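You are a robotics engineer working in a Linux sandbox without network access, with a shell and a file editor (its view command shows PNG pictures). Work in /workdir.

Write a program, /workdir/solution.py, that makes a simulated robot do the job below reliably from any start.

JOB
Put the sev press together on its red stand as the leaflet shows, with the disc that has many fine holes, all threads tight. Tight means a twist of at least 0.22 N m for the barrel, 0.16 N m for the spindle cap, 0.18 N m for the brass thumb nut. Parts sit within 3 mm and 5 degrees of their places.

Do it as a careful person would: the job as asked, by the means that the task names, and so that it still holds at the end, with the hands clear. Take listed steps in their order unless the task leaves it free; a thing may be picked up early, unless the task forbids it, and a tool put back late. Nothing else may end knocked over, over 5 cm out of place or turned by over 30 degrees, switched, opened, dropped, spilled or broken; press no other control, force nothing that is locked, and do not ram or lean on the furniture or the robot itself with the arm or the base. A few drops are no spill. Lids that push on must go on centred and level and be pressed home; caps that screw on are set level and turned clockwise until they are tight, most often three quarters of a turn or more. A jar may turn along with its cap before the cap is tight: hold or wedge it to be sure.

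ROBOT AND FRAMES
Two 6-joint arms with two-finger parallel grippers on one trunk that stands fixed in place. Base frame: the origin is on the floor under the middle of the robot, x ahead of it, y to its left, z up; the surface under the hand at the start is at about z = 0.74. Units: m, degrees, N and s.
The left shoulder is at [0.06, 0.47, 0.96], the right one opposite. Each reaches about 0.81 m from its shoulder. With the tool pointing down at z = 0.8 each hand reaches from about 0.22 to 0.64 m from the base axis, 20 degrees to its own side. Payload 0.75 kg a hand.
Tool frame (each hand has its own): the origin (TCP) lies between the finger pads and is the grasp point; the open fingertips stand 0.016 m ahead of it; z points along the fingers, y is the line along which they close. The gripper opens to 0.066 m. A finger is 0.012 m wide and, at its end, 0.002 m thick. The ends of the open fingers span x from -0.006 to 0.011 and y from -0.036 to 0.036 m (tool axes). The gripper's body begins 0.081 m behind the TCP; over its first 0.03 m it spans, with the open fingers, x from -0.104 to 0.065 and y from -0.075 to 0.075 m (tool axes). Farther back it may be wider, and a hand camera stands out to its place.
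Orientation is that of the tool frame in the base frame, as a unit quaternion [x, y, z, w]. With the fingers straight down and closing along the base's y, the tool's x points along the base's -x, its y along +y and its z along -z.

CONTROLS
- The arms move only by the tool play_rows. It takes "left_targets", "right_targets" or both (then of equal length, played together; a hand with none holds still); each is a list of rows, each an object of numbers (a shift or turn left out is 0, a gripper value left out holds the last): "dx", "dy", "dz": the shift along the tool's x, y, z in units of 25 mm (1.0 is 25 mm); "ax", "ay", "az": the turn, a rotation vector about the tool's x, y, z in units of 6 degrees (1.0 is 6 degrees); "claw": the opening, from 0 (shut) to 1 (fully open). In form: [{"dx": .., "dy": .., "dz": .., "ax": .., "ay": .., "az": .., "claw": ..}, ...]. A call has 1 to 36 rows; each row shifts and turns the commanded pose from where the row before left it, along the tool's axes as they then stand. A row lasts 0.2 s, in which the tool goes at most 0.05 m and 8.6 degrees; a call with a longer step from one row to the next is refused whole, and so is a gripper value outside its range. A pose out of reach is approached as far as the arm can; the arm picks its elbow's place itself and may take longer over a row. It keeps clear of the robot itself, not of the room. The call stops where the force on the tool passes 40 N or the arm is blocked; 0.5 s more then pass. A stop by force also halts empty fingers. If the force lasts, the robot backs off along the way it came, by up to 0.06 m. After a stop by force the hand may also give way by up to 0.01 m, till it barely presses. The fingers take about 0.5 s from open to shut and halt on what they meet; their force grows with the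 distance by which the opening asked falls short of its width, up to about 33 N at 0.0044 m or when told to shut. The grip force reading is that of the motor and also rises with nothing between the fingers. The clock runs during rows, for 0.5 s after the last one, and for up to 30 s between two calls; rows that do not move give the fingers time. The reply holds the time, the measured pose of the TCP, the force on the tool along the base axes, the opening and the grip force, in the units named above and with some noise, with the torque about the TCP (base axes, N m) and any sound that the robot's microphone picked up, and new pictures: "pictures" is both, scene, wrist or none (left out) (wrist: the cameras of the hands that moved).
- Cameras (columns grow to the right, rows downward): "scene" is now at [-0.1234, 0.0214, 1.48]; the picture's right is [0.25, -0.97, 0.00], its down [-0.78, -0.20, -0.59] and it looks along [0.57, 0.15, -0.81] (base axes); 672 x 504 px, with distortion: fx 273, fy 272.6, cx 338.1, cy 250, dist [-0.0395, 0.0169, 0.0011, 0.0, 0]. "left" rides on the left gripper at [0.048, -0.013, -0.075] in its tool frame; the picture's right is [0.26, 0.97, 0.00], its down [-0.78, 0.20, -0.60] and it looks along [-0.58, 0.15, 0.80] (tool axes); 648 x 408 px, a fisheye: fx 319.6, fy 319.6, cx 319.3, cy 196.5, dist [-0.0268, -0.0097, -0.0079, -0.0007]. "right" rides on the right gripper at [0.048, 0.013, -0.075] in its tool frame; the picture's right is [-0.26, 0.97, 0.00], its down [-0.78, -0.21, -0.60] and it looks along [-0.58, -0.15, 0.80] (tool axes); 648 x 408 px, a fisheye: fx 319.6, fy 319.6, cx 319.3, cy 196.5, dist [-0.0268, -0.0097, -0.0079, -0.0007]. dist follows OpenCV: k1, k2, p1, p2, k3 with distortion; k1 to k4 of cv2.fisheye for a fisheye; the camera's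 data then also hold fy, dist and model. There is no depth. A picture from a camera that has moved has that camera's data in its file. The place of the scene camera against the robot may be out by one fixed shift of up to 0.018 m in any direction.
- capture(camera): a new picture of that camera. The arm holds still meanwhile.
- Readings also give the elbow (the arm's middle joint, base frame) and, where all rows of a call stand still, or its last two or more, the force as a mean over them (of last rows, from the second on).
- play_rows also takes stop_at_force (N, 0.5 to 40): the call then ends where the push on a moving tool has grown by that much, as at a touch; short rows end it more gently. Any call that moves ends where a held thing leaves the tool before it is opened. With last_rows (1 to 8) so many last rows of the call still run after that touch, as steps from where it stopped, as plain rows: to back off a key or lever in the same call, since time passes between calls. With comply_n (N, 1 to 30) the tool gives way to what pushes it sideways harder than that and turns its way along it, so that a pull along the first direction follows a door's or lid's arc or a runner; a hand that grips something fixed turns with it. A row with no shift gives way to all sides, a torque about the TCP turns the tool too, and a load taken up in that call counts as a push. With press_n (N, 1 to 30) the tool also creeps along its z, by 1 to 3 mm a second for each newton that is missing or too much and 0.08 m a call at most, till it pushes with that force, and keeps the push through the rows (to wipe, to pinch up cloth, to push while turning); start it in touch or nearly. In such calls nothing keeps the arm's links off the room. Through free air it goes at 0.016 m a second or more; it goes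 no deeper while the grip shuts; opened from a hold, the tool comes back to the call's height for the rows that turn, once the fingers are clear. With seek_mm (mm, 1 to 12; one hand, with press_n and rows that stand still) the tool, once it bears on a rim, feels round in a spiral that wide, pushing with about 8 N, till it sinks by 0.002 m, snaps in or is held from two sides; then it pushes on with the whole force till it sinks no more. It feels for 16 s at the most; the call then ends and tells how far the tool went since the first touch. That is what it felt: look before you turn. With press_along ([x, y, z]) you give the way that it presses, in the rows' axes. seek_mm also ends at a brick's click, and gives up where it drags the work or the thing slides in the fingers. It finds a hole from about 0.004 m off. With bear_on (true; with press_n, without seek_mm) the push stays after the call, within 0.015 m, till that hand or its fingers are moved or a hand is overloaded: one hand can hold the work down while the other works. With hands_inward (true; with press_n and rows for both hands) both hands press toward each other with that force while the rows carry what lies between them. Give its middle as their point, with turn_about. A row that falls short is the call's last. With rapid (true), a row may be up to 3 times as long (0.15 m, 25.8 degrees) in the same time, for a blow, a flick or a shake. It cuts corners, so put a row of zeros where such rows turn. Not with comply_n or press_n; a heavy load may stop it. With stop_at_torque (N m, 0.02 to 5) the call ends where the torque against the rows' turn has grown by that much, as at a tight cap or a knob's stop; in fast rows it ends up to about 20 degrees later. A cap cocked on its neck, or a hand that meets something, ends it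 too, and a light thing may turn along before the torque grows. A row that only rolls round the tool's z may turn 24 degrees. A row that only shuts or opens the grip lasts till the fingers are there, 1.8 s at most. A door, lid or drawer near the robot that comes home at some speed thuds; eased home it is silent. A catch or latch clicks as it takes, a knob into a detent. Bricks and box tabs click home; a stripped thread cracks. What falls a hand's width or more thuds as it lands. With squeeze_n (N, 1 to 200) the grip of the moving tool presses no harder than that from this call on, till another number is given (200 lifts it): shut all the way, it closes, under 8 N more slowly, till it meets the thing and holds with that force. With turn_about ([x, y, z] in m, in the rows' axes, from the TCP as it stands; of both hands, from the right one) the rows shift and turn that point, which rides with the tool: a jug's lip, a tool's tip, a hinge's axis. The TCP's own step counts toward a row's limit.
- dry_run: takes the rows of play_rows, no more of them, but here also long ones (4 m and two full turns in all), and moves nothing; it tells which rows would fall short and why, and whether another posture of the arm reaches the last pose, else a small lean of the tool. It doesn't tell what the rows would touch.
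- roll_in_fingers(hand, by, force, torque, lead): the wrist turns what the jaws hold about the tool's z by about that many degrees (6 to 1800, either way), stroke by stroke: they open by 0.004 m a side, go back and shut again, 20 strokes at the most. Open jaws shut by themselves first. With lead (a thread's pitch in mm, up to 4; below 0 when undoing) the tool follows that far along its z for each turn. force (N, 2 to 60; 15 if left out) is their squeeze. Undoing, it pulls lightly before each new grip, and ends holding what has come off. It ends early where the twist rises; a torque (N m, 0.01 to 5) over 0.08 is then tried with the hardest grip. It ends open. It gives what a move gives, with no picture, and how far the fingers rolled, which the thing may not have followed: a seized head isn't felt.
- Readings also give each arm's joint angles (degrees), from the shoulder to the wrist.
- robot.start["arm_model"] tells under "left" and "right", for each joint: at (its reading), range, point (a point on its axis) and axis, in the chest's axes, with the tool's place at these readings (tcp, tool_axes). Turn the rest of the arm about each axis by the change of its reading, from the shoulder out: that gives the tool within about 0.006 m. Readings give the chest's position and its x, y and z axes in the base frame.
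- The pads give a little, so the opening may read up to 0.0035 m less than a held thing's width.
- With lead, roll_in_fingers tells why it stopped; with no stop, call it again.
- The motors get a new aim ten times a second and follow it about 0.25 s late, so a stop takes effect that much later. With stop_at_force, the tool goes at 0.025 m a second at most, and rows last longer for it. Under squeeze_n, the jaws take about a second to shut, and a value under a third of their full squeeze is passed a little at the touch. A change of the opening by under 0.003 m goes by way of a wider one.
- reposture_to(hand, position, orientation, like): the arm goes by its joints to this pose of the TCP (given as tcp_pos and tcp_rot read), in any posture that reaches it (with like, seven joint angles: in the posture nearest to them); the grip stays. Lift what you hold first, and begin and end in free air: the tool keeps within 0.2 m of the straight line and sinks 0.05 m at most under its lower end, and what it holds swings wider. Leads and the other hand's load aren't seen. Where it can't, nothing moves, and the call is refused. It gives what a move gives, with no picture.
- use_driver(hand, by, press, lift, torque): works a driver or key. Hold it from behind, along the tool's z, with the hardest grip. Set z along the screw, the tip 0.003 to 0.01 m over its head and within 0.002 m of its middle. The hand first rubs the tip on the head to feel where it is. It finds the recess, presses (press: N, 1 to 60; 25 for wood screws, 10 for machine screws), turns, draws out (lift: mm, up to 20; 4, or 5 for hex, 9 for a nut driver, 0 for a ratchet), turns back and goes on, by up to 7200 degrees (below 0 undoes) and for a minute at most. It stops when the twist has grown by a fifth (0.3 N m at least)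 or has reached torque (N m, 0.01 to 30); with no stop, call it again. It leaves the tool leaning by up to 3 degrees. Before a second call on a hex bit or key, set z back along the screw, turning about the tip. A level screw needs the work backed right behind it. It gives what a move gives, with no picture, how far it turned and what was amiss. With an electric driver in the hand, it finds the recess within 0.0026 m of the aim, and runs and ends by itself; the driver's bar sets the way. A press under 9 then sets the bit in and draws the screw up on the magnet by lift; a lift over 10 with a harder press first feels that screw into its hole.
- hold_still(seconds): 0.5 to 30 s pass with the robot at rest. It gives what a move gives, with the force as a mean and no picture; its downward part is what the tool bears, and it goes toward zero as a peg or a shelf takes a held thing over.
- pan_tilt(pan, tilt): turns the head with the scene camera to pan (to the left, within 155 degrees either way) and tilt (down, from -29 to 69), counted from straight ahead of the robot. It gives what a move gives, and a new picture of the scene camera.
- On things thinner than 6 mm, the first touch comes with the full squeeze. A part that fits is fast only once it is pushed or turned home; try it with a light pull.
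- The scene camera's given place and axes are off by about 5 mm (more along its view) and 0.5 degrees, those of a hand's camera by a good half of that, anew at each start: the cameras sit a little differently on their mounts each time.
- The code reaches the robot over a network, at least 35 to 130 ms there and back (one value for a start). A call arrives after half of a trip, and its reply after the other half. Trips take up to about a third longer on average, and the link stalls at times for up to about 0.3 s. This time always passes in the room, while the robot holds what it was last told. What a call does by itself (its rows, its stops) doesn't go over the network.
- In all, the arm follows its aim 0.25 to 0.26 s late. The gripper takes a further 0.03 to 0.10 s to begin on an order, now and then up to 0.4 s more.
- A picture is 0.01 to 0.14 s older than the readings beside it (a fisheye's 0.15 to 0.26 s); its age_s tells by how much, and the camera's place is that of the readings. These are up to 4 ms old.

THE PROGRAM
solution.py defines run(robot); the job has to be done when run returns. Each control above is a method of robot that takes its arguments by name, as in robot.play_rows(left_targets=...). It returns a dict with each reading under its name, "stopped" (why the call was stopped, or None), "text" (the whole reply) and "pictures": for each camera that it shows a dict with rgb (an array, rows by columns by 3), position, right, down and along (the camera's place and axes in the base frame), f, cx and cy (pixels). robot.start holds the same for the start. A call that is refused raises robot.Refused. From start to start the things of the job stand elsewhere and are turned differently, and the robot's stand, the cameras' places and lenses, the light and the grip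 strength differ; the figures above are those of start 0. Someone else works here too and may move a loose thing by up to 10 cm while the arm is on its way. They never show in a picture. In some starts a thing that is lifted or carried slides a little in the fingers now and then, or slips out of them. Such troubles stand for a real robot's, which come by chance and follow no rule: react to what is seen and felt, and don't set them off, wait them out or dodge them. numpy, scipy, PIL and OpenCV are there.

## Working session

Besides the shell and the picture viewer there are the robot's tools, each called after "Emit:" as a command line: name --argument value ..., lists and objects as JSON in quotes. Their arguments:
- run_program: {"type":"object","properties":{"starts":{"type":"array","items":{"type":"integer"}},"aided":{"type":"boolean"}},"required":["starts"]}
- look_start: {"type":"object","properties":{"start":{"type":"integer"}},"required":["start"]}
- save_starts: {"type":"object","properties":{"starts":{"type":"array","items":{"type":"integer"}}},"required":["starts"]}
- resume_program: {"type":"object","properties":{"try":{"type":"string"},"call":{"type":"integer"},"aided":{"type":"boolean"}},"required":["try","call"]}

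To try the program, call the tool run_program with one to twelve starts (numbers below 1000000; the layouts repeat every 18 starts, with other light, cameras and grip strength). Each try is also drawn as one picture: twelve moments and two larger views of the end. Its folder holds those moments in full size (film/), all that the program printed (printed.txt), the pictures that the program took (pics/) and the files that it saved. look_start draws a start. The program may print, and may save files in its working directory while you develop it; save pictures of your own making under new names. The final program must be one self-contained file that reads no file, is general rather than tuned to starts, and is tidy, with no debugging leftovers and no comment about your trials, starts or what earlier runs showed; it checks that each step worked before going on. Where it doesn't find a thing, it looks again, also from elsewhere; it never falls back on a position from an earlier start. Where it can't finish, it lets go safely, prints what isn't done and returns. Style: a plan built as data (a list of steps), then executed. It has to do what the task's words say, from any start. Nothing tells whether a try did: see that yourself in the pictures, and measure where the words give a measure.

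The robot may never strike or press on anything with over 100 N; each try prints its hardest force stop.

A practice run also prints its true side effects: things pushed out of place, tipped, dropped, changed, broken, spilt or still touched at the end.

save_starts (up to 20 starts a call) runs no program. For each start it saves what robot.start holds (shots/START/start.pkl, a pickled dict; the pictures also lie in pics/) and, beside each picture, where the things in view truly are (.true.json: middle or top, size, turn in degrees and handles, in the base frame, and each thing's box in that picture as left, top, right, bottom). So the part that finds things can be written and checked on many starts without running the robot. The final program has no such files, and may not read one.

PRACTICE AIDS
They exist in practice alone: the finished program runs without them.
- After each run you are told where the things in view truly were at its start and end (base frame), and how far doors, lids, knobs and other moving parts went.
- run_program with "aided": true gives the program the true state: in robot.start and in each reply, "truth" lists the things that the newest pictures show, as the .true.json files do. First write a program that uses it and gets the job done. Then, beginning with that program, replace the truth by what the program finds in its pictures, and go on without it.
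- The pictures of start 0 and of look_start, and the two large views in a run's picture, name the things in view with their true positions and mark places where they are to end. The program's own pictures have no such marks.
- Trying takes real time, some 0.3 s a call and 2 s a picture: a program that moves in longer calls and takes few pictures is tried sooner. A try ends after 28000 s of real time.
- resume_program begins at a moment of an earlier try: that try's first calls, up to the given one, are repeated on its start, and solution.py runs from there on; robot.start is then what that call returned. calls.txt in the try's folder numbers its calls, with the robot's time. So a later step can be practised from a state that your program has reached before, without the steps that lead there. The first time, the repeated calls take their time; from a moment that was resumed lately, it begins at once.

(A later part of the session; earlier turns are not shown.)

View /tmp/s.png

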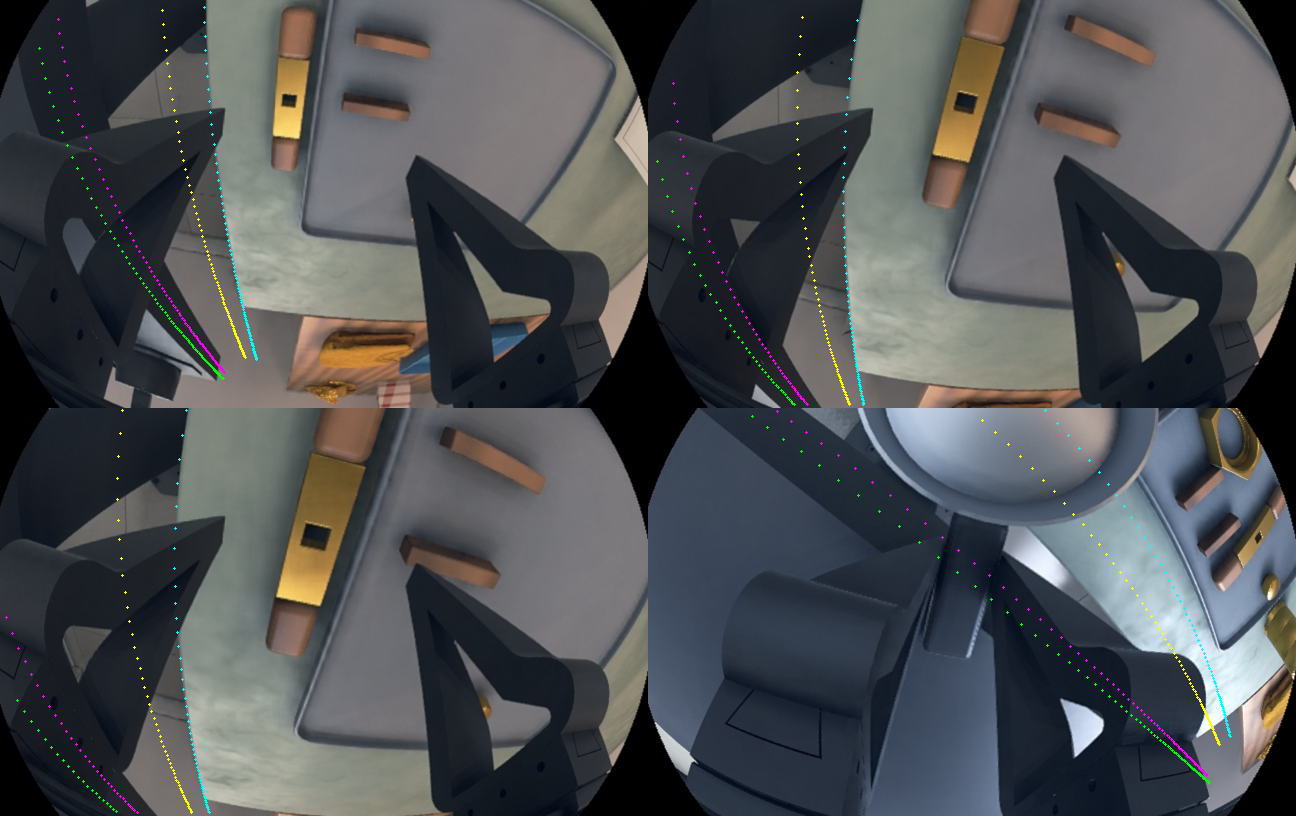

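```bash
cd /workdir && wc -l src/*.py && cat src/4_cell.py
```

```text
   233 src/1_shapes.py
   291 src/2_vision.py
   230 src/3_arm.py
   222 src/4_cell.py
   257 src/5_finding.py
   328 src/6_handling.py
   414 src/7_mounting.py
    45 src/8_plan.py
  2020 total

# ---------------------------------------------------------------- the work place

def skeleton(shape, gap):
    """Points on the edges of a shape."""
    return np.vstack([solid.edges(X + Y, gap)[0][::1 + len(solid.corners) // 30] for solid in shape]
                     + [solid.corners for solid in shape if len(solid.corners) <= 12])


PALM_POINTS = MM * np.array([*product(np.linspace(-104, 65, 7), np.linspace(-75, 75, 7), (-81, -125)),
                             *product((35, 55, 75), (-30, -15, 0, 15, 30), (-65, -100)),
                             *product((-45, -15, 15, 45), (-45, -15, 15, 45), (-150, -175, -200, -225))])
FOREARM_GIRTH = 0.035 * np.array([X, -X, Y, -Y, -Z])


@lru_cache(maxsize=None)
def hand_points(opening_mm):
    return np.vstack([skeleton(fingers(opening_mm)[::3], 8 * MM), PALM_POINTS])


def vantage(arm, point, bearing, slant, distance, roll):
    """The pose from which the hand's camera sees the point just past the fingertips.

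    The bearing counts from the way that leads from the shoulder to the point.
    """
    tool = turn(Z, heading(point - arm.chain.shoulder) + bearing) @ turn(Y, -slant)
    sight = -tool[:3, 2]
    tool = tool @ turn(Z, roll) @ turn(Y, 19) @ DOWN
    return frame(tool[:3, :3], point - sight * distance - moved(tool, arm.mount[:3, 3]))


class Cell:
    """What is known of the table, and how the arms get about over it."""

    def __init__(self, robot):
        self.robot = robot
        self.readings = dict(robot.start)
        self.arms = self.left, self.right = [Arm(robot, self.readings, side) for side in ("left", "right")]
        self.worker = self.left
        self.places = {}
        self.mounted = []
        self.turned = {}  # the parts that are fast on the press, with the degrees that they have been turned
        self.swerves = cycle((0, 12, -12))

    # ---- getting about

    def clearance(self, points, without=()):
        """The distance from the points to the table or the nearest thing on it."""
        return self.distance(points, self.places.keys() - without, points[:, 2].min() - TABLE)

    def distance(self, points, names, most):
        for name in names:
            local = moved(inv(self.places[name]), points)
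            low, high = extent(name)
            local = local[np.maximum(low - local, local - high).max(1) < most]
            if len(local):
                most = min(most, *(solid.distance(local).min() for solid in SHAPES[name]))
        return most

    def room(self, arm, joints, opening=None, without=()):
        """The clearance of the forearm and the hand: as it is with its load, or empty at a given opening."""
        pose, _, points = arm.chain.links(joints)
        limbs = [moved(pose, hand_points(round((opening or arm.reading("width")) / MM))),
                 *np.linspace(points[2] + FOREARM_GIRTH, points[4] + FOREARM_GIRTH, 12)]
        if arm.load and not opening:
            limbs.append(moved(pose @ arm.hold, part_points(arm.load)))
        return self.clearance(np.vstack(limbs), without)

    def escapes(self, arm, joints):
        """Ways, with their lengths, from a posture into free air: away from the press, but no farther out, then up."""
        pose, least = arm.chain.pose(joints), min(self.room(arm, joints), 15 * MM) - 4 * MM
        away = between(self.places.get("stand", np.eye(4)), pose)[:3] * (1, 1, 0)
        outward = turn(Z, heading(pose[:3, 3] - arm.chain.shoulder))[:3, 0]
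        away -= max(0, away @ outward) * outward
        for aside in range(4):
            corner = arm.chain.joints(arm.chain.within_reach(shift(*away / norm(away) * 0.035 * aside) @ pose), joints)
            for notches in range(9):
                top = np.minimum(corner + notches * np.radians([0, -5, 0, 0, 5, 0]), arm.chain.high)
                room = self.room(arm, top)
                if room < least and notches == 0:
                    return
                if room < least:
                    break
                if room > 20 * MM:
                    yield 2.5 * aside + notches, [joints, corner, top]

    def route(self, arm, start, end):
        """Postures that lead from start to end, no higher over the things than is needed to clear them."""
        pairs = product(self.escapes(arm, start), self.escapes(arm, end))
        for (_, out), (_, back) in sorted(pairs, key=lambda pair: pair[0][0] + pair[1][0]):
            if all(self.room(arm, joints) > 20 * MM for joints in arm.swing(out[-1], back[-1])):
                stops = out + back[::-1]
                return [joints for a, b in zip(stops, stops[1:]) if norm(a - b) > DEG / 10 for joints in arm.swing(a, b)] + [end]
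        raise Trouble(f"the {arm.side} arm has no clear way")

    def travel(self, arm, goal, rest=1):
        end = arm.chain.posture(goal)
        if end is None:
            raise Trouble(f"a pose is out of the {arm.side} arm's reach")
        stopped = arm.follow(self.route(arm, arm.joints(), end), rest)
        if stopped:
            raise Trouble(f"the {arm.side} arm was stopped on its way: {stopped}")

    def park(self, arm):
        rest = shift(0.33, 0.56 * arm.sign, 1.0) @ DOWN
        if norm(between(arm.pose(), rest)[:3]) > 0.04:
            self.travel(arm, rest)

    def other(self, arm):
        return self.right if arm is self.left else self.left

    def view_from(self, arm, point, bearing, slant, nearest, roll, screens=()):
        """A picture of the point from as near as the arm gets in this direction; None if one of the screens hides it."""
        self.park(self.other(arm))
        for distance in np.arange(nearest, 0.5, 0.025):
            pose = vantage(arm, point, bearing, slant, distance, roll)
            joints = arm.chain.posture(pose)
            if joints is not None and joints[2] > 40 * DEG and self.room(arm, joints) > 50 * MM:
                if self.distance(np.linspace(point, moved(pose, arm.mount[:3, 3]), 40), screens, 1) < 12 * MM:
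                    break
                self.travel(arm, pose)
                return arm.look()
        return None

    # ---- finding the furnishings and calibrating

    def overview(self, pan):
        return View(self.robot.pan_tilt(pan=pan, tilt=52)["pictures"]["scene"])

    def find_furnishings(self):
        """Finds the stand, the trays and the leaflet with the head's camera."""
        sought = {"stand": (range(0, 180, 15), 0.55), "leaflet": (range(-130, -49, 5), 0.6),
                  "green tray": (range(-180, 0, 6), 0.5), "grey tray": (range(-180, 0, 6), 0.5)}
        for arm in self.arms:
            self.park(arm)
        for pan in (8, 30, -15):
            view = self.overview(pan)
            for name, (yaws, enough) in list(sought.items()):
                spots = [shift(x, y, TABLE) for x in (0.36, 0.54, 0.72) for y in np.arange(-0.3, 0.61, 0.18)]
                if name == "grey tray" and "green tray" in self.places:
                    spots = [spot for spot in spots if norm(between(spot, self.places["green tray"])[:2]) > 0.2]
                poses = [spot @ turn(Z, yaw) for spot in spots for yaw in yaws]
                found = search([view], SHAPES[name], poses, 0.1, 10 * MM, slack(10, 3, 0.5, 10))
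                if found.share > enough:
                    self.places[name] = found.pose
                    del sought[name]
            if not sought:
                break
        if "stand" in sought:
            raise Trouble("the red stand is not to be seen")

    def calibrate(self):
        """Finds the errors of the joint readings from pictures of the stand taken all round it; False if they disagree."""
        rough, seen = self.places["stand"], []
        for arm in (self.left, self.right):
            self.park(self.other(arm))
            arm.grip(OPEN)
            arm.find_mount()
            for count, angles in enumerate(CALIBRATION_VIEWS[arm.side]):
                stand = self.places["stand"]
                view = self.view_from(arm, moved(stand, 0.035 * Z), *angles)
                if view:
                    poses = [shift(z=z) @ stand @ turn(Z, yaw) for yaw in (-8, 0, 8) for z in (-0.015, 0, 0.015)]
                    found = search([view], SHAPES["stand"], poses, 0.1, 5 * MM, slack(20, 20, 6, 10))
                    if found.share > 0.5:
                        seen += matches([view], SHAPES["stand"], found.pose, 2)
                        self.adjust(seen, (1000, 1000, 2))
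            if sum(view.arm is arm for view, _ in seen) < 3:
                raise Trouble(f"the {arm.side} camera does not see the stand")
        views = [view for view, _ in seen]
        self.places["stand"] = best_turn(views, SHAPES["stand"], BACK_STOP, self.places["stand"], (0, 180))
        for reach in (3, 2):
            self.adjust(matches(views, SHAPES["stand"], self.places["stand"], reach), (1,))
        for name in self.places.keys() - {"stand"}:
            self.places[name] = shift(*between(rough, self.places["stand"])[:2]) @ on_table(self.places[name])
        return sum(sighting([view], SHAPES["stand"], self.places["stand"]).share < 0.35 for view in views) < 2

    def adjust(self, seen, tolerances):
        """Fits the joint offsets of both arms and the stand's pose to the edges seen."""
        stand = on_table(self.places["stand"])
        leeway = np.r_[np.radians([0.7, 0.7, 0.7, 4, 4, 4] * 2), slack(30, 0.5, 0.05, 10)]

        def errors(x):
            offsets = {self.left: x[:6], self.right: x[6:12]}
            for view, _ in seen:
                view.place = view.arm.chain.pose(view.joints + offsets[view.arm]) @ view.arm.mount
            return np.concatenate([view.errors(edges, nudged(stand, x[12:])) for view, edges in seen])

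        for view, _ in seen:
            view.arm.placed(view)
        unknowns = np.r_[self.left.offsets, self.right.offsets, np.zeros(6)]
        weights = 0.2 * np.concatenate([edges.weights * edges.strengths for _, edges in seen])
        for tolerance in tolerances:
            unknowns = solve(errors, weights, unknowns, leeway, tolerance)
        self.left.offsets, self.right.offsets = unknowns[:6], unknowns[6:12]
        self.places["stand"] = nudged(stand, unknowns[12:])
        for view, _ in seen:
            view.arm.placed(view)


# bearing, slant, least distance, roll
CALIBRATION_VIEWS = {
    "left": [(0, 20, 0.28, 0), (45, 38, 0.24, -30), (20, 25, 0.22, 55), (90, 15, 0.22, 30),
             (0, 45, 0.24, 0), (-45, 38, 0.24, 30), (-20, 25, 0.22, -55), (-90, 15, 0.22, -30), (0, 0, 0.22, 0)],
    "right": [(0, 45, 0.26, 0), (-25, 48, 0.24, 10), (-15, 42, 0.24, -50), (0, 55, 0.24, 0),
              (20, 48, 0.24, -10), (10, 42, 0.24, 50), (0, 35, 0.22, 0)],
}


@lru_cache(maxsize=None)
def part_points(name):
    return skeleton(SHAPES[name], 10 * MM)


@lru_cache(maxsize=None)
def corners(name):
    return np.vstack([solid.corners for solid in SHAPES[name]])


@lru_cache(maxsize=None)
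def extent(name):
    return corners(name).min(0), corners(name).max(0)
```

```bash
cd /workdir && cat src/7_mounting.py
```

```text
# ---------------------------------------------------------------- mounting

THREAD = 6 * MM  # how far each of the three threads runs
PLAY = 2.8       # mm by which a part may be seen off its seat
FELT = 0.08      # N m from which the hand feels that something resists its turning
KEY_PLAY = 12    # degrees that the handle turns to either side on its square


class Fitter(Handler):
    """Mounts the parts on the stand."""

    def seat(self, step, yaw=0.0):
        return self.places["stand"] @ shift(z=step.seat * MM) @ turn(Z, yaw)

    def offset(self, step):
        """The pose of the step's part relative to its seat."""
        return inv(self.seat(step)) @ self.places.get(step.part, np.eye(4))

    # ---- the pan

    def way_in(self, step, hold):
        """The effort of the easiest way for the pan to slide in, and the poses along it, relative to its seat."""
        arm, offers = self.worker, [(np.inf, [])]
        blind = hold[0, 3] > 0  # the camera then has the stand behind it
        for side, yaw, height in product((0, -35, 35), (0, -30, 30, -60, 60, -85, 85), (12, 20)):
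            way = [shift(side * MM * out ** 2, -y * MM, height * MM) @ turn(Z, yaw * out)
                   for y, out in ((106, 1), (85, 0.9), (60, 0.65), (30, 0.3), (5, 0))]
            poses = [self.seat(step) @ pose for pose in [shift(z=0.07) @ way[0], *way]]
            free = self.clearance(np.vstack([moved(pose, part_points("pan")) for pose in poses]), ["pan", "stand"])
            if free > 6 * MM and all(stretch(arm, pose @ inv(hold)) < 0.9 for pose in poses):
                cost = abs(side) / 100 + abs(yaw) / 100 + height / 40 + 0.012 / free + 1.5 * blind
                if cost < min(offer[0] for offer in offers):
                    offers.append((cost + max(self.effort(arm, pose @ inv(hold), 0.02, "pan") for pose in poses), way))
        return min(offers, key=lambda offer: offer[0])

    def slide_in(self, step):
        if norm(self.offset(step)[:3, 3]) < 0.02:
            self.take_again(step)
        else:
            self.carry_in(step)
        arm = self.worker
        for height in (5, 1.2):
            arm.settle(self.seat(step) @ shift(z=height * MM) @ inv(arm.hold), 0.6 * MM)
        self.feel_load(arm)
        self.release(arm)
        self.withdraw(arm, 0.06)

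    def take_again(self, step):
        """Takes a part that lies almost in its place."""
        if self.measure(step).share < LIKELY:
            self.locate(step.part)
            raise Trouble(f"the {step.part} was not where it was left")
        self.take_easiest([grip for arm in self.arms for grip in self.grips(arm, step.part, self.places[step.part])])

    def take_easiest(self, grips):
        grip = min(grips, key=lambda one: one.effort, default=None)
        if not grip or grip.effort == np.inf:
            raise Trouble("no hand gets at the part")
        self.worker = grip.arm
        self.hover(grip)
        self.take(grip)

    def put_right(self, step):
        if not self.inspect(step):
            self.slide_in(step)

    def carry_in(self, step):
        for name in ("barrel", "piston", "cap"):
            if name in self.places and self.before_stand(self.places[name][:3, 3]) < 0.09:
                self.locate(name)
                self.move_nearer(name)
        arm = self.fetch("pan", lambda hold: self.way_in(step, hold)[0])
        hold, way = arm.hold, self.way_in(step, arm.hold)[1]
        if not way:
            raise Trouble("the pan has no way in")

        def tool(pose):
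            return self.seat(step) @ pose @ inv(arm.hold)

        self.approach(step, lambda: tool(shift(z=0.065) @ way[0]))
        passed = []
        try:
            for pose in way:
                if norm(between(hold, arm.hold)[:3]) > 6 * MM:
                    raise Trouble("the pan has slid in the fingers")
                passed.append(arm.pose())
                if arm.slide(tool(pose), 0.008, rest=2):
                    raise Trouble("the pan is stuck on its way in")
                if self.align(step, widely=pose is way[0]) > 8 * MM:
                    raise Trouble("the stand has been moved")
        except Trouble:
            for pose in reversed(passed):
                arm.slide(pose)
            raise

    # ---- parts that come from above

    def align(self, step, widely=True):
        """One look at the load and the press together; returns how far the press was off."""
        return self.find_press([self.check_load(self.worker)], (step.seat + step.entry) * MM, widely=widely)

    def approach(self, step, tool):
        """Carries the part to the pose that the function gives, and follows the press if it has been moved."""
        for _ in range(3):
            self.travel(self.worker, tool())
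            if self.align(step) < 8 * MM:
                return
        raise Trouble("the press doesn't stay in its place")

    def from_above(self, step, hold, yaws):
        """The effort and the turn with which a part in this hold is best brought to its seat."""
        offers = []
        for yaw in yaws:
            tool = shift(z=(step.entry + 5) * MM) @ self.seat(step, yaw) @ inv(hold)
            if stretch(self.worker, shift(z=0.025) @ tool) < 0.9:
                offers.append((self.effort(self.worker, tool, PARTS[step.part].width * MM, step.part), yaw))
        return min(offers, default=(np.inf, 0))

    def bring_over(self, step, choose):
        """Fetches the part and holds it just over its entry, turned as the function chooses; returns that turn."""
        arm = self.fetch(step.part, lambda hold: choose(hold)[0])
        effort, yaw = choose(arm.hold)[:2]
        if effort == np.inf:
            raise Trouble(f"the {step.part} sits badly in the fingers")

        def tool(height):
            return shift(z=(step.entry + height) * MM) @ self.seat(step, yaw) @ inv(arm.hold)

        self.approach(step, lambda: tool(25))
        arm.slide(tool(9), rest=2)
        if self.align(step) > 4 * MM:
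            arm.slide(tool(9), rest=2)
            self.align(step)
        arm.settle(tool(4), 0.5 * MM)
        return yaw

    def touch_down(self, step, yaw, home, deepest=-6, twists=(0,)):
        """Lowers the part, and tries round about where it catches, till it is within home (mm) of its seat."""
        arm = self.worker
        around = [radius * turn(Z, bearing)[:2, 0]
                  for radius, apart in ((0, 360), (1.1, 72), (2.2, 45)) for bearing in range(0, 360, apart)]
        for offset, twist in sorted(product(around, twists), key=lambda guess: norm([*guess[0], guess[1] / 14]))[:24]:
            tool = shift(*offset * MM) @ self.seat(step, yaw + twist) @ inv(arm.hold)
            height = between(tool, arm.pose())[2] / MM + 2.5 * (arm.push() > TOUCH)
            arm.settle(shift(z=height * MM) @ tool, 0.5 * MM, 5)
            if self.advance(arm, tool, Z, [*np.arange(height - 1.8, deepest, -1.8), deepest]) < home:
                self.feel_load(arm)
                return
        arm.slide(shift(z=0.04) @ arm.pose())
        raise Trouble(f"the {step.part} doesn't go in")

    def lay_in(self, step):
        yaw = self.bring_over(step, lambda hold: self.from_above(step, hold, range(0, 360, 60)))
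        self.touch_down(step, yaw, 3)
        self.release(self.worker)
        self.withdraw(self.worker, 0.04)

    def key_on(self, step):
        views = self.close_views(self.seat(step)[:3, 3], 25, 0.12, self.left)
        spindle = SHAPES["cap"][2:]
        for view in views:
            view.place = self.places["cap"] @ inv(fit([view], spindle, self.places["cap"], slack(3, 1, 0.01, 0.01))) @ view.place
        self.places["cap"] = best_turn(views, SHAPES["cap"], SQUARE, self.places["cap"], range(0, 90, 2))
        square = wrapped(heading((inv(self.places["stand"]) @ self.places["cap"])[:3, 0]), 90)
        yaw = self.bring_over(step, lambda hold: self.from_above(step, hold, square + np.arange(0, 360, 90)))
        self.touch_down(step, yaw, 3.5, twists=(0, -14, 14, -32, 32))
        self.release(self.worker)
        self.withdraw(self.worker, 0.04)

    def square_up(self, step):
        """Takes the handle by one end, turns it till it bears on the square, and back to the middle of its play."""
        name, arm, grips = step.part, self.worker, []
        if not self.inspect(step):
            raise Trouble(f"the {name} is not on its square")
        for kind, hold in holds(name, self.places[name], ends=(-1, 1)):
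            grip = Grip(arm, name, hold, kind, 19 * MM, 35 * MM, 0)
            tools = [grip.tool(spun(self.places[name], yaw * KEY_PLAY)) for yaw in (-2, 1)]
            grip.effort = sum(self.effort(arm, tool @ shift(z=-back), grip.opening, name)
                              for tool, back in product(tools, (0, 0.025)))
            grips.append(grip)
        self.take_easiest(grips)
        self.turned[name] = 0
        goal = self.held_yaw(step)
        for _ in range(2 * KEY_PLAY):
            if self.nudge_round(1.3) > 1.5 * FELT and self.nudge_round(0.2) > 1.5 * FELT:
                goal = self.held_yaw(step) + KEY_PLAY
                break
        for share in (0.4, 0.7, 1):
            self.nudge_round(share * wrapped(self.held_yaw(step) - goal))
        self.release(arm)
        self.withdraw(arm, 0.05)

    def drop_in(self, step):
        """Lets go of a part in a hole that is too narrow for the fingers to follow it to the bottom."""
        arm = self.worker
        yaw = self.bring_over(step, lambda hold: self.from_above(step, hold, range(0, 360, 20)))
        tool = self.seat(step, yaw) @ inv(arm.hold)
        hand = moved(tool, hand_points(round(arm.width / MM) + 5))
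        heights = takewhile(lambda height: self.clearance(hand + height * MM * Z) > 1.5 * MM, np.arange(step.entry + 9, 0, -0.5))
        lowest = min(heights, default=step.entry + 9)
        inside = max(lowest, step.entry - 10)
        self.touch_down(step, yaw, inside + 4, inside)
        self.advance(arm, shift(z=between(arm.pose(), tool)[2]) @ arm.pose(), Z, np.arange(lowest, inside, 4)[::-1])
        self.feel_load(arm)
        self.release(arm, 5 * MM)
        arm.slide(shift(z=0.04) @ arm.pose(), 0.008)
        arm.grip(OPEN)

    def drop_flat(self, step):
        """Drops the disc in; if it is wedged aslant in the ring, presses its high edge down with the fingertips."""
        arm, offset = self.worker, self.offset(step)
        if norm(offset[:3, 3]) > 0.01 or lean(offset) < 10:
            self.drop_in(step)
            return
        edge = moved(self.places[step.part], 0.023 * Y)
        tools = [shift(*edge) @ turn(Z, yaw) @ turn(Y, tilt) @ DOWN @ inv(TIP)
                 for yaw, tilt in product(range(0, 360, 30), TILTS)]
        tool = min(tools, key=lambda one: self.effort(arm, shift(z=0.01) @ one, MM, step.part))
        self.travel(arm, shift(z=0.04) @ tool)
        arm.grip(0)
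        arm.settle(shift(z=0.01) @ tool, 0.6 * MM)
        self.advance(arm, tool, Z, range(6, -int(0.4 * lean(offset)), -2))
        arm.slide(shift(z=0.04) @ arm.pose())
        arm.grip(OPEN)

    # ---- threads

    def stroke(self, step, hold):
        """The effort, first turn and length of the longest clockwise stroke that the arm can give a part in this hold."""
        arm, runs, last = self.worker, [[]], None
        for yaw in range(720, 0, -15):
            tool = shift(z=step.entry * MM) @ self.seat(step, yaw) @ inv(hold)
            joints = arm.chain.posture(tool) if stretch(arm, shift(z=0.025) @ tool) < 0.85 else None
            if joints is not None and self.room(arm, joints, OPEN, [step.part, "stand", *self.mounted]) < 15 * MM:
                joints = None
            if joints is None or last is None or np.abs(joints - last).max() > 40 * DEG:
                runs.append([])
            runs[-1].append(yaw)
            last = joints
        run = max(runs, key=len)
        length = min(run[0] - run[-1], 300 / (1 + lean(hold @ DOWN) / 18))
        return (450 / length if length > 50 else np.inf), (run[0] + run[-1] + length) / 2, length

    def screw_on(self, step):
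        """Starts the part on its thread, then takes it anew in the best grip for turning, and tightens it."""
        name = step.part
        if name not in self.turned:
            self.touch_down(step, self.bring_over(step, lambda hold: self.stroke(step, hold)), step.entry / 2 + 3.3)
            self.turned[name] = 0
            self.run_down(step, self.stroke(step, self.worker.hold)[2])
            self.release(self.worker)
            self.withdraw(self.worker, tallness(name))
        arm = self.worker
        hold = min(dict(holds(name, np.eye(4))).values(), key=lambda one: self.stroke(step, one)[0])
        tool = self.on_thread(step, self.stroke(step, hold)[1]) @ inv(hold)
        self.travel(arm, arm.chain.within_reach(tool @ shift(z=-tallness(name))))
        arm.slide(tool @ shift(z=-0.025))
        arm.settle(tool @ shift(z=-0.025), MM)
        arm.slide(tool, 0.005, rest=2)
        self.tighten(step, hold)
        self.withdraw(arm, tallness(name))

    def on_thread(self, step, yaw):
        """Where the part is by the turns that it has had."""
        return shift(z=THREAD * max(0, 1 - self.turned[step.part] / (step.turns * 360))) @ self.seat(step, yaw)

    def regrip(self, step, yaw, hold):
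        """Centres the open hand on the part that sits on its thread, and shuts it."""
        arm, name = self.worker, step.part
        self.find_press([arm.look()], (step.seat + PARTS[name].pinch[2]) * MM,
                        [(SHAPES[name], self.on_thread(step, yaw))], widely=False)
        self.places[name] = self.on_thread(step, yaw)
        arm.settle(self.places[name] @ inv(hold), 0.6 * MM, 6)
        self.shut_on(arm, name, PARTS[name].width * MM, hold)

    def tighten(self, step, hold):
        """Turns the part, grip by grip, till it has borne more than its twist in two grips, and by enough in all.

        What is enough shrinks from grip to grip, since weak fingers slip at little more than that twist.
        """
        arm, name = self.worker, step.part
        _, first, length = self.stroke(step, hold)
        begun, torque, surplus = self.turned[name], 0, []
        while self.turned[name] < (step.turns + 3) * 360 and len(surplus) < 18:
            used = self.turned[name] - begun
            if used > length - 30:
                arm.trace([self.on_thread(step, first - part) @ inv(hold)
                           for part in np.linspace(used, 0, int(used / 8) + 2)], rest=2)
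                begun, used = self.turned[name], 0
            self.regrip(step, first - used, hold)
            torque = self.run_down(step, length - used, torque > FELT)
            self.release(arm)
            surplus += [max(0, torque - step.twist)] if torque > FELT else []
            if np.count_nonzero(surplus) > 1 and sum(surplus) > 0.22 - 0.012 * len(surplus):
                return
        raise Trouble(f"the {name} doesn't get tight")

    def held_yaw(self, step):
        return heading((inv(self.seat(step)) @ self.worker.pose() @ self.worker.hold)[:3, 0])

    def run_down(self, step, length, resists=False):
        """One clockwise stroke, by small steps near the thread's end; returns the torque that the part bore."""
        arm, name, torque = self.worker, step.part, 0
        end = self.turned[name] + length
        while torque < FELT and not self.squeezed_out():
            free, yaw = step.turns * 360 - 60 - self.turned[name], self.held_yaw(step)
            if end - self.turned[name] < (8 if free > 10 else 30):
                break
            if (resists or self.twist(step, min(np.clip(free, 10, 60), end - self.turned[name]))
                    or arm.torque() > (step.twist if free > 10 else FELT)):
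                torque, resists = self.wind_up(step.twist + 0.14), False
            self.turned[name] += wrapped(yaw - self.held_yaw(step))
        return torque

    def squeezed_out(self):
        """True if the part has rolled to the edge of the pads."""
        return self.worker.reading("width") < self.worker.width - 1.5 * MM

    def twist(self, step, by):
        """Turns the held part clockwise about the axis of the press; tells whether a torque stopped the hand."""
        arm, yaw = self.worker, self.held_yaw(step)
        height = between(self.seat(step), arm.pose() @ arm.hold)[2] + np.clip((arm.push() - 7) / 6, -0.7, 0.7) * MM
        height = np.clip(height, *between(self.seat(step), self.on_thread(step, 0))[2] + np.array([-2, 0.5]) * MM)
        stopped = arm.trace([shift(z=height) @ self.seat(step, yaw - part) @ inv(arm.hold)
                             for part in np.linspace(0, by, int(by / 5) + 2)[1:]], stop_at_torque=0.25)
        self.feel_load(arm)
        return stopped

    def nudge_round(self, degrees):
        """Moves the aim a little clockwise about the held part's axis; returns the torque."""
        arm = self.worker
        arm.play(rows_between(np.eye(4), arm.hold @ turn(Z, -degrees) @ inv(arm.hold)) + [{"dx": 0.0}] * 2)
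        self.feel_load(arm)
        return arm.torque()

    def wind_up(self, enough):
        """Turns the held part on till the torque is enough or has stopped growing; returns what it has twice borne."""
        torques = [self.nudge_round(1), self.nudge_round(0.3)]
        while sorted(torques)[-2] < enough and len(torques) - np.argmax(torques) < 5 and not self.squeezed_out():
            torques.append(self.nudge_round(np.clip((enough - torques[-1]) / 0.04, 0.3, 1.8)))
        return sorted(torques)[-2]

    # ---- checking

    def measure(self, step):
        """Looks at the press from several sides and finds the part against it."""
        name, shape = step.part, SHAPES[step.part]
        yaw = heading(self.offset(step)[:3, 0])
        target = moved(self.seat(step), PARTS[name].pinch[2] * MM * Z)
        views = self.close_views(target, step.slant, 0.19, self.left, step.views)
        self.find_press(views, target[2] - TABLE, [(shape, self.seat(step, yaw))])
        seat = self.seat(step, yaw)
        press = self.press(seat)
        for view in views:
            view.place = seat @ inv(fit([view], press, seat, slack(1, 1, 0.3, 0.3), others=[(shape, seat)])) @ view.place
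        if name == "piston":  # down in the barrel, only its stem shows plainly
            press, shape = press + shape[:1], shape[1:]
        others, yaws = [(press, seat)], range(-24, 25, 4) if name == "handle" else [0]
        seated = search(views, shape, [spun(seat, yaw) for yaw in yaws], 0, MM, LEVEL, others=others)
        loose = sighting(views, shape, fit(views, shape, seat, LOOSE, WIDE, others), others)
        found = loose if loose.share > seated.share + 0.15 else seated
        if name == "disc":  # brass in brass, it shows better by its holes than by its edge
            plane = plane_of_holes(views, seat)
            found = Sighting(plane, MANY / LIKELY, holes(views, plane))
        self.places[name] = found.pose if found.share > LIKELY else seat
        return found

    def inspect(self, step, play=PLAY):
        """True if the part is seen to sit within the play (mm) of its place."""
        found = self.measure(step)
        seat = self.seat(step, 0 if step.part == "pan" else heading(self.offset(step)[:3, 0]))
        up = shift(z=PARTS[step.part].pinch[2] * MM)
        error = between(seat @ up, found.pose @ up)
        sits = found.share > LIKELY and norm(error[:3] * (1, 1, 0.6)) < play * MM and norm(error[3:]) < 4 * DEG
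        if sits and step.part != "pan":
            self.places[step.part] = seat
        return sits

    def fell_into_place(self, step):
        """After a trouble near the press: looks whether the part is there, and tells whether it needs nothing more."""
        if norm(self.offset(step)[:2, 3]) > 0.06 or step.part == "pan":
            return False
        if step.turns and self.measure(step).share < LIKELY:
            self.turned.pop(step.part, None)
        return not step.turns and self.inspect(step)

    def carry_out(self, step):
        """Does the step and checks it, beginning anew after any trouble."""
        self.mounted = [name for name in self.mounted if name != step.part]
        for attempt in range(8):
            try:
                for arm in self.arms if attempt else []:
                    self.let_go(arm)
                if attempt or not self.mounted:
                    self.locate_press()
                if not (attempt and self.fell_into_place(step)):
                    step.mount(self, step)
                    if not self.inspect(step, min(PLAY, step.play + 0.4 * attempt)):
                        raise Trouble(f"the {step.part} doesn't sit right")
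                self.mounted.append(step.part)
                return
            except (Trouble, self.robot.Refused) as trouble:
                print(f"Trouble: {trouble}; trying again.")
        raise Trouble(f"the {step.part} could not be mounted")

    def get_ready(self):
        for _ in range(3):
            with suppress(Trouble):
                self.find_furnishings()
                if self.calibrate():
                    self.survey()
                    return
        raise Trouble("the stand can't be made out")
```

```bash
cd /workdir && cat src/8_plan.py && cat build.py && cat dev/full.py
```

```text
# ---------------------------------------------------------------- the plan

@dataclass(frozen=True)
class Step:
    """One picture of the leaflet, or a last touch."""
    part: str
    mount: Callable
    seat: float         # mm from the stand's foot to the part's foot
    entry: float = 0    # mm over its seat at which the part begins to go in
    turns: float = 0    # of its thread
    twist: float = 0    # N m that make it tight
    views: int = 2      # pictures in which it is checked afterwards
    slant: float = 35   # degrees from the vertical at which they are taken
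    play: float = PLAY  # mm off its seat from which a first mounting is done over


PLAN = [
    Step("pan", Fitter.slide_in, seat=8, views=4, play=1.8),
    Step("ring", Fitter.lay_in, seat=66, entry=6),
    Step("disc", Fitter.drop_flat, seat=70, entry=14, slant=20),
    Step("barrel", Fitter.screw_on, seat=72, entry=10, turns=3, twist=0.22),
    Step("piston", Fitter.drop_in, seat=72, entry=88, slant=8),
    Step("cap", Fitter.screw_on, seat=149, entry=11, turns=3, twist=0.16),
    Step("handle", Fitter.key_on, seat=215.8, entry=17),
    Step("nut", Fitter.screw_on, seat=227, entry=9, turns=6, twist=0.18),
    Step("handle", Fitter.square_up, seat=215.8),
    Step("pan", Fitter.put_right, seat=8, views=3),
]


def run(robot):
    fitter = Fitter(robot)
    try:
        fitter.get_ready()
        for step in PLAN:
            fitter.carry_out(step)
        print("The sev press is put together.")
    except (Trouble, robot.Refused) as trouble:
        missing = dict.fromkeys(step.part for step in PLAN if step.part not in fitter.mounted)
        print(f"Giving up: {trouble}. Not mounted: {', '.join(missing)}.")
    for arm in fitter.arms:
        with suppress(Trouble, robot.Refused):
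            fitter.let_go(arm)
            fitter.park(arm)
"""build.py [hook files...]  -> solution.py ; without hooks it is the final program"""
import glob,sys
t=''.join(open(f).read() for f in sorted(glob.glob('src/[0-9]_*.py')))
if sys.argv[1:]:
    for f in ['common','hook']+[a for a in sys.argv[1:] if a!='hook']: t+='\n'+open(f'dev/{f}.py').read()
open('solution.py','w').write(t.rstrip()+'\n'); compile(t,'s','exec')
import builtins
def TP(k):
    k={'spare disc':'slit','other spare disc':'star'}.get(k,k)
    return tp(k)
def trel(k):
    if tp('stand') is None or TP(k) is None: return '?'
    return ps(inv(tp('stand'))@TP(k))[:-6]+' t%s)'%SPY.truth[NAMES.get(k,'slit disc')].get('tilt')
def mrel(c,P): return ps(inv(c.places['stand'])@P)
def wrap(cls,name,after=None,before=None):
    f=getattr(cls,name)
    def g(s,*a,**k):
        b=None
        try: b=before(s,*a,**k) if before else None
        except Exception as e: log('HOOKERR',name,repr(e))
        t=time.process_time()
        try: r=f(s,*a,**k)
        finally: CPU[name]=CPU.get(name,0)+time.process_time()-t
        try:
            if after: after(s,r,b,*a,**k)
        except Exception as e: log('HOOKERR',name,repr(e))
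        return r
    setattr(cls,name,g)
CPU={}; LAST={}
_search=search
def search(*a,**k): LAST['f']=r=_search(*a,**k); return r
def note(views,name,pose):
    for v in views: v.rec.setdefault('items',[]).append((name,pose))
NP={}
def print(*a):
    log('PRINT',*a); builtins.print(SPY.n,*a); NP[a]=NP.get(a,0)+1
    if NP[a]>=3 or sum(NP.values())>8: raise KeyError('dev stop')
wrap(Cell,'calibrate',lambda c,r,b:(log('CAL',r,[(a.offsets/DEG).round(1) for a in c.arms],ds(tp('stand'),c.places['stand'])),mark(c,'cal0')))
wrap(Finder,'survey',lambda c,r,b:b and (log('SURVEY',[k for k in PARTS if k not in c.places],' '.join(k+ds(c.places['stand']@inv(tp('stand'))@TP(k),p)[:-1].split('|')[0] for k,p in c.places.items() if TP(k) is not None)),mark(c,'cal')),lambda c:not PARTS.keys()<=c.places.keys())
wrap(Finder,'seek',lambda c,r,b,name,views,tiles,*a:(log('seek',name,len(views),len(tiles),'%.2f/%.0f'%(r.share,r.evidence),mrel(c,r.pose),'true',trel(name)),len(views)<4 and note(views,name,r.pose)))
wrap(Finder,'confirm',lambda c,r,b,name,v:(log('confirm',name,'%.2f'%LAST['f'].share,ds(b,c.places[name])),note([v],name,c.places[name])),lambda c,name,v:c.places[name])
wrap(Finder,'put_down',lambda c,r,b,name,p:norm(between(b,p)[:2])>.008 and log('MOVED',name,ds(b,p)),lambda c,name,p:c.places[name])
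wrap(Finder,'find_press',lambda c,r,b,views,h,o=(),widely=0:(log('press',len(views),(lambda s:'%.2f/%.0f %s'%(s.share,s.due,ds(b,c.places['stand'])))(sighting(views,S:=c.press(c.places['stand']),P:=fit(views,S,c.places['stand'],FIRM,(3,2),o),o)),'true',ps(tp('stand'))),[note(views,k,P@inv(c.places['stand'])@c.places[k]) for k in ['stand',*c.mounted]]),lambda c,*a,**k:c.places['stand'])
wrap(Handler,'hover',None,lambda c,g,*a:log('PICK',g.arm.side,g.name,'tilt',g.kind,'eff %.2f'%g.effort,'open %.0f'%(g.opening*1e3),ps(c.places[g.name])))
def _cl(c,v,h,a):
    P=v.place@inv(a.mount)@a.hold; note([v],a.load,P)
    log('inhand',a.load,ds(h,a.hold),'%.2f'%support([v],SHAPES[a.load],P),mrel(c,P),'true',trel(a.load),'w',a.reading('width'))
wrap(Handler,'check_load',_cl,lambda c,a:a.hold)
wrap(Handler,'advance',lambda c,r,b,a,tool,*x:log('advance left %.1f'%r,ds(tool,a.pose()),'P %.1f'%a.push(),trel(a.load) if a.load else ''))
wrap(Handler,'lay_down',None,lambda c,a,g:log('LAY',a.side,a.load,ps(g)))
wrap(Fitter,'twist',lambda c,r,b,step,by:log('twist %.0f'%c.turned[step.part],bool(r),mrel(c,c.worker.pose()@c.worker.hold),'P %.1f'%c.worker.push(),'T %.2f'%c.worker.torque(),'true',trel(step.part),ps(tp('stand'))))
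wrap(Fitter,'measure',lambda c,r,b,step:(note(LAST['v'],step.part,r.pose),log('MEASURE',step.part,'%.2f/%.0f'%(r.share,r.due),mrel(c,r.pose),'true',trel(step.part))))
wrap(Fitter,'bring_over',None,lambda c,step,ch:step.part=='handle' and (log('SQUARE',mrel(c,c.places['cap']),trel('cap')),note(LAST['v'],'cap',c.places['cap'])))
def _y(k): return '%d'%SPY.truth[NAMES[k]]['yaw'] if NAMES[k] in SPY.truth else '?'
UNDER={'barrel':'ring','cap':'barrel','nut':'cap','handle':'cap'}
def _rel(k): return '%d'%wrapped(int(_y(k))-int(_y(UNDER[k]))) if '?' not in _y(k)+_y(UNDER[k]) else '?'
wrap(Fitter,'wind_up',lambda c,r,b,t:log('WOUND',c.worker.load,'%.0f'%c.turned[c.worker.load],'%.2f'%r,'l%.0f g%.0f dw%.1f'%(lean(c.worker.pose()@DOWN),c.worker.reading('grasp_force'),1e3*(c.worker.reading('width')-c.worker.width)),'s'+_y('stand'),*LAST.pop('w')),lambda c,t:LAST.update(w=[]))
wrap(Fitter,'square_up',lambda c,r,b,t:log('SQUARED',*LAST.pop('w')),lambda c,t:LAST.update(w=[]))
wrap(Fitter,'nudge_round',lambda c,r,b,d:LAST['w'].append('%.0f:%s'%(r*100,_rel(c.worker.load))))
wrap(Finder,'close_views',lambda c,r,*a,**k:LAST.update(v=r))
wrap(Fitter,'carry_out',lambda c,r,b,step:mark(c,step.part))
for _n in ('way_in','stroke','best_laying','grips','review','travel','from_above'): wrap(Fitter,_n)
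_run=run
@devrun
def run(robot):
    try: _run(robot)
    finally:
```

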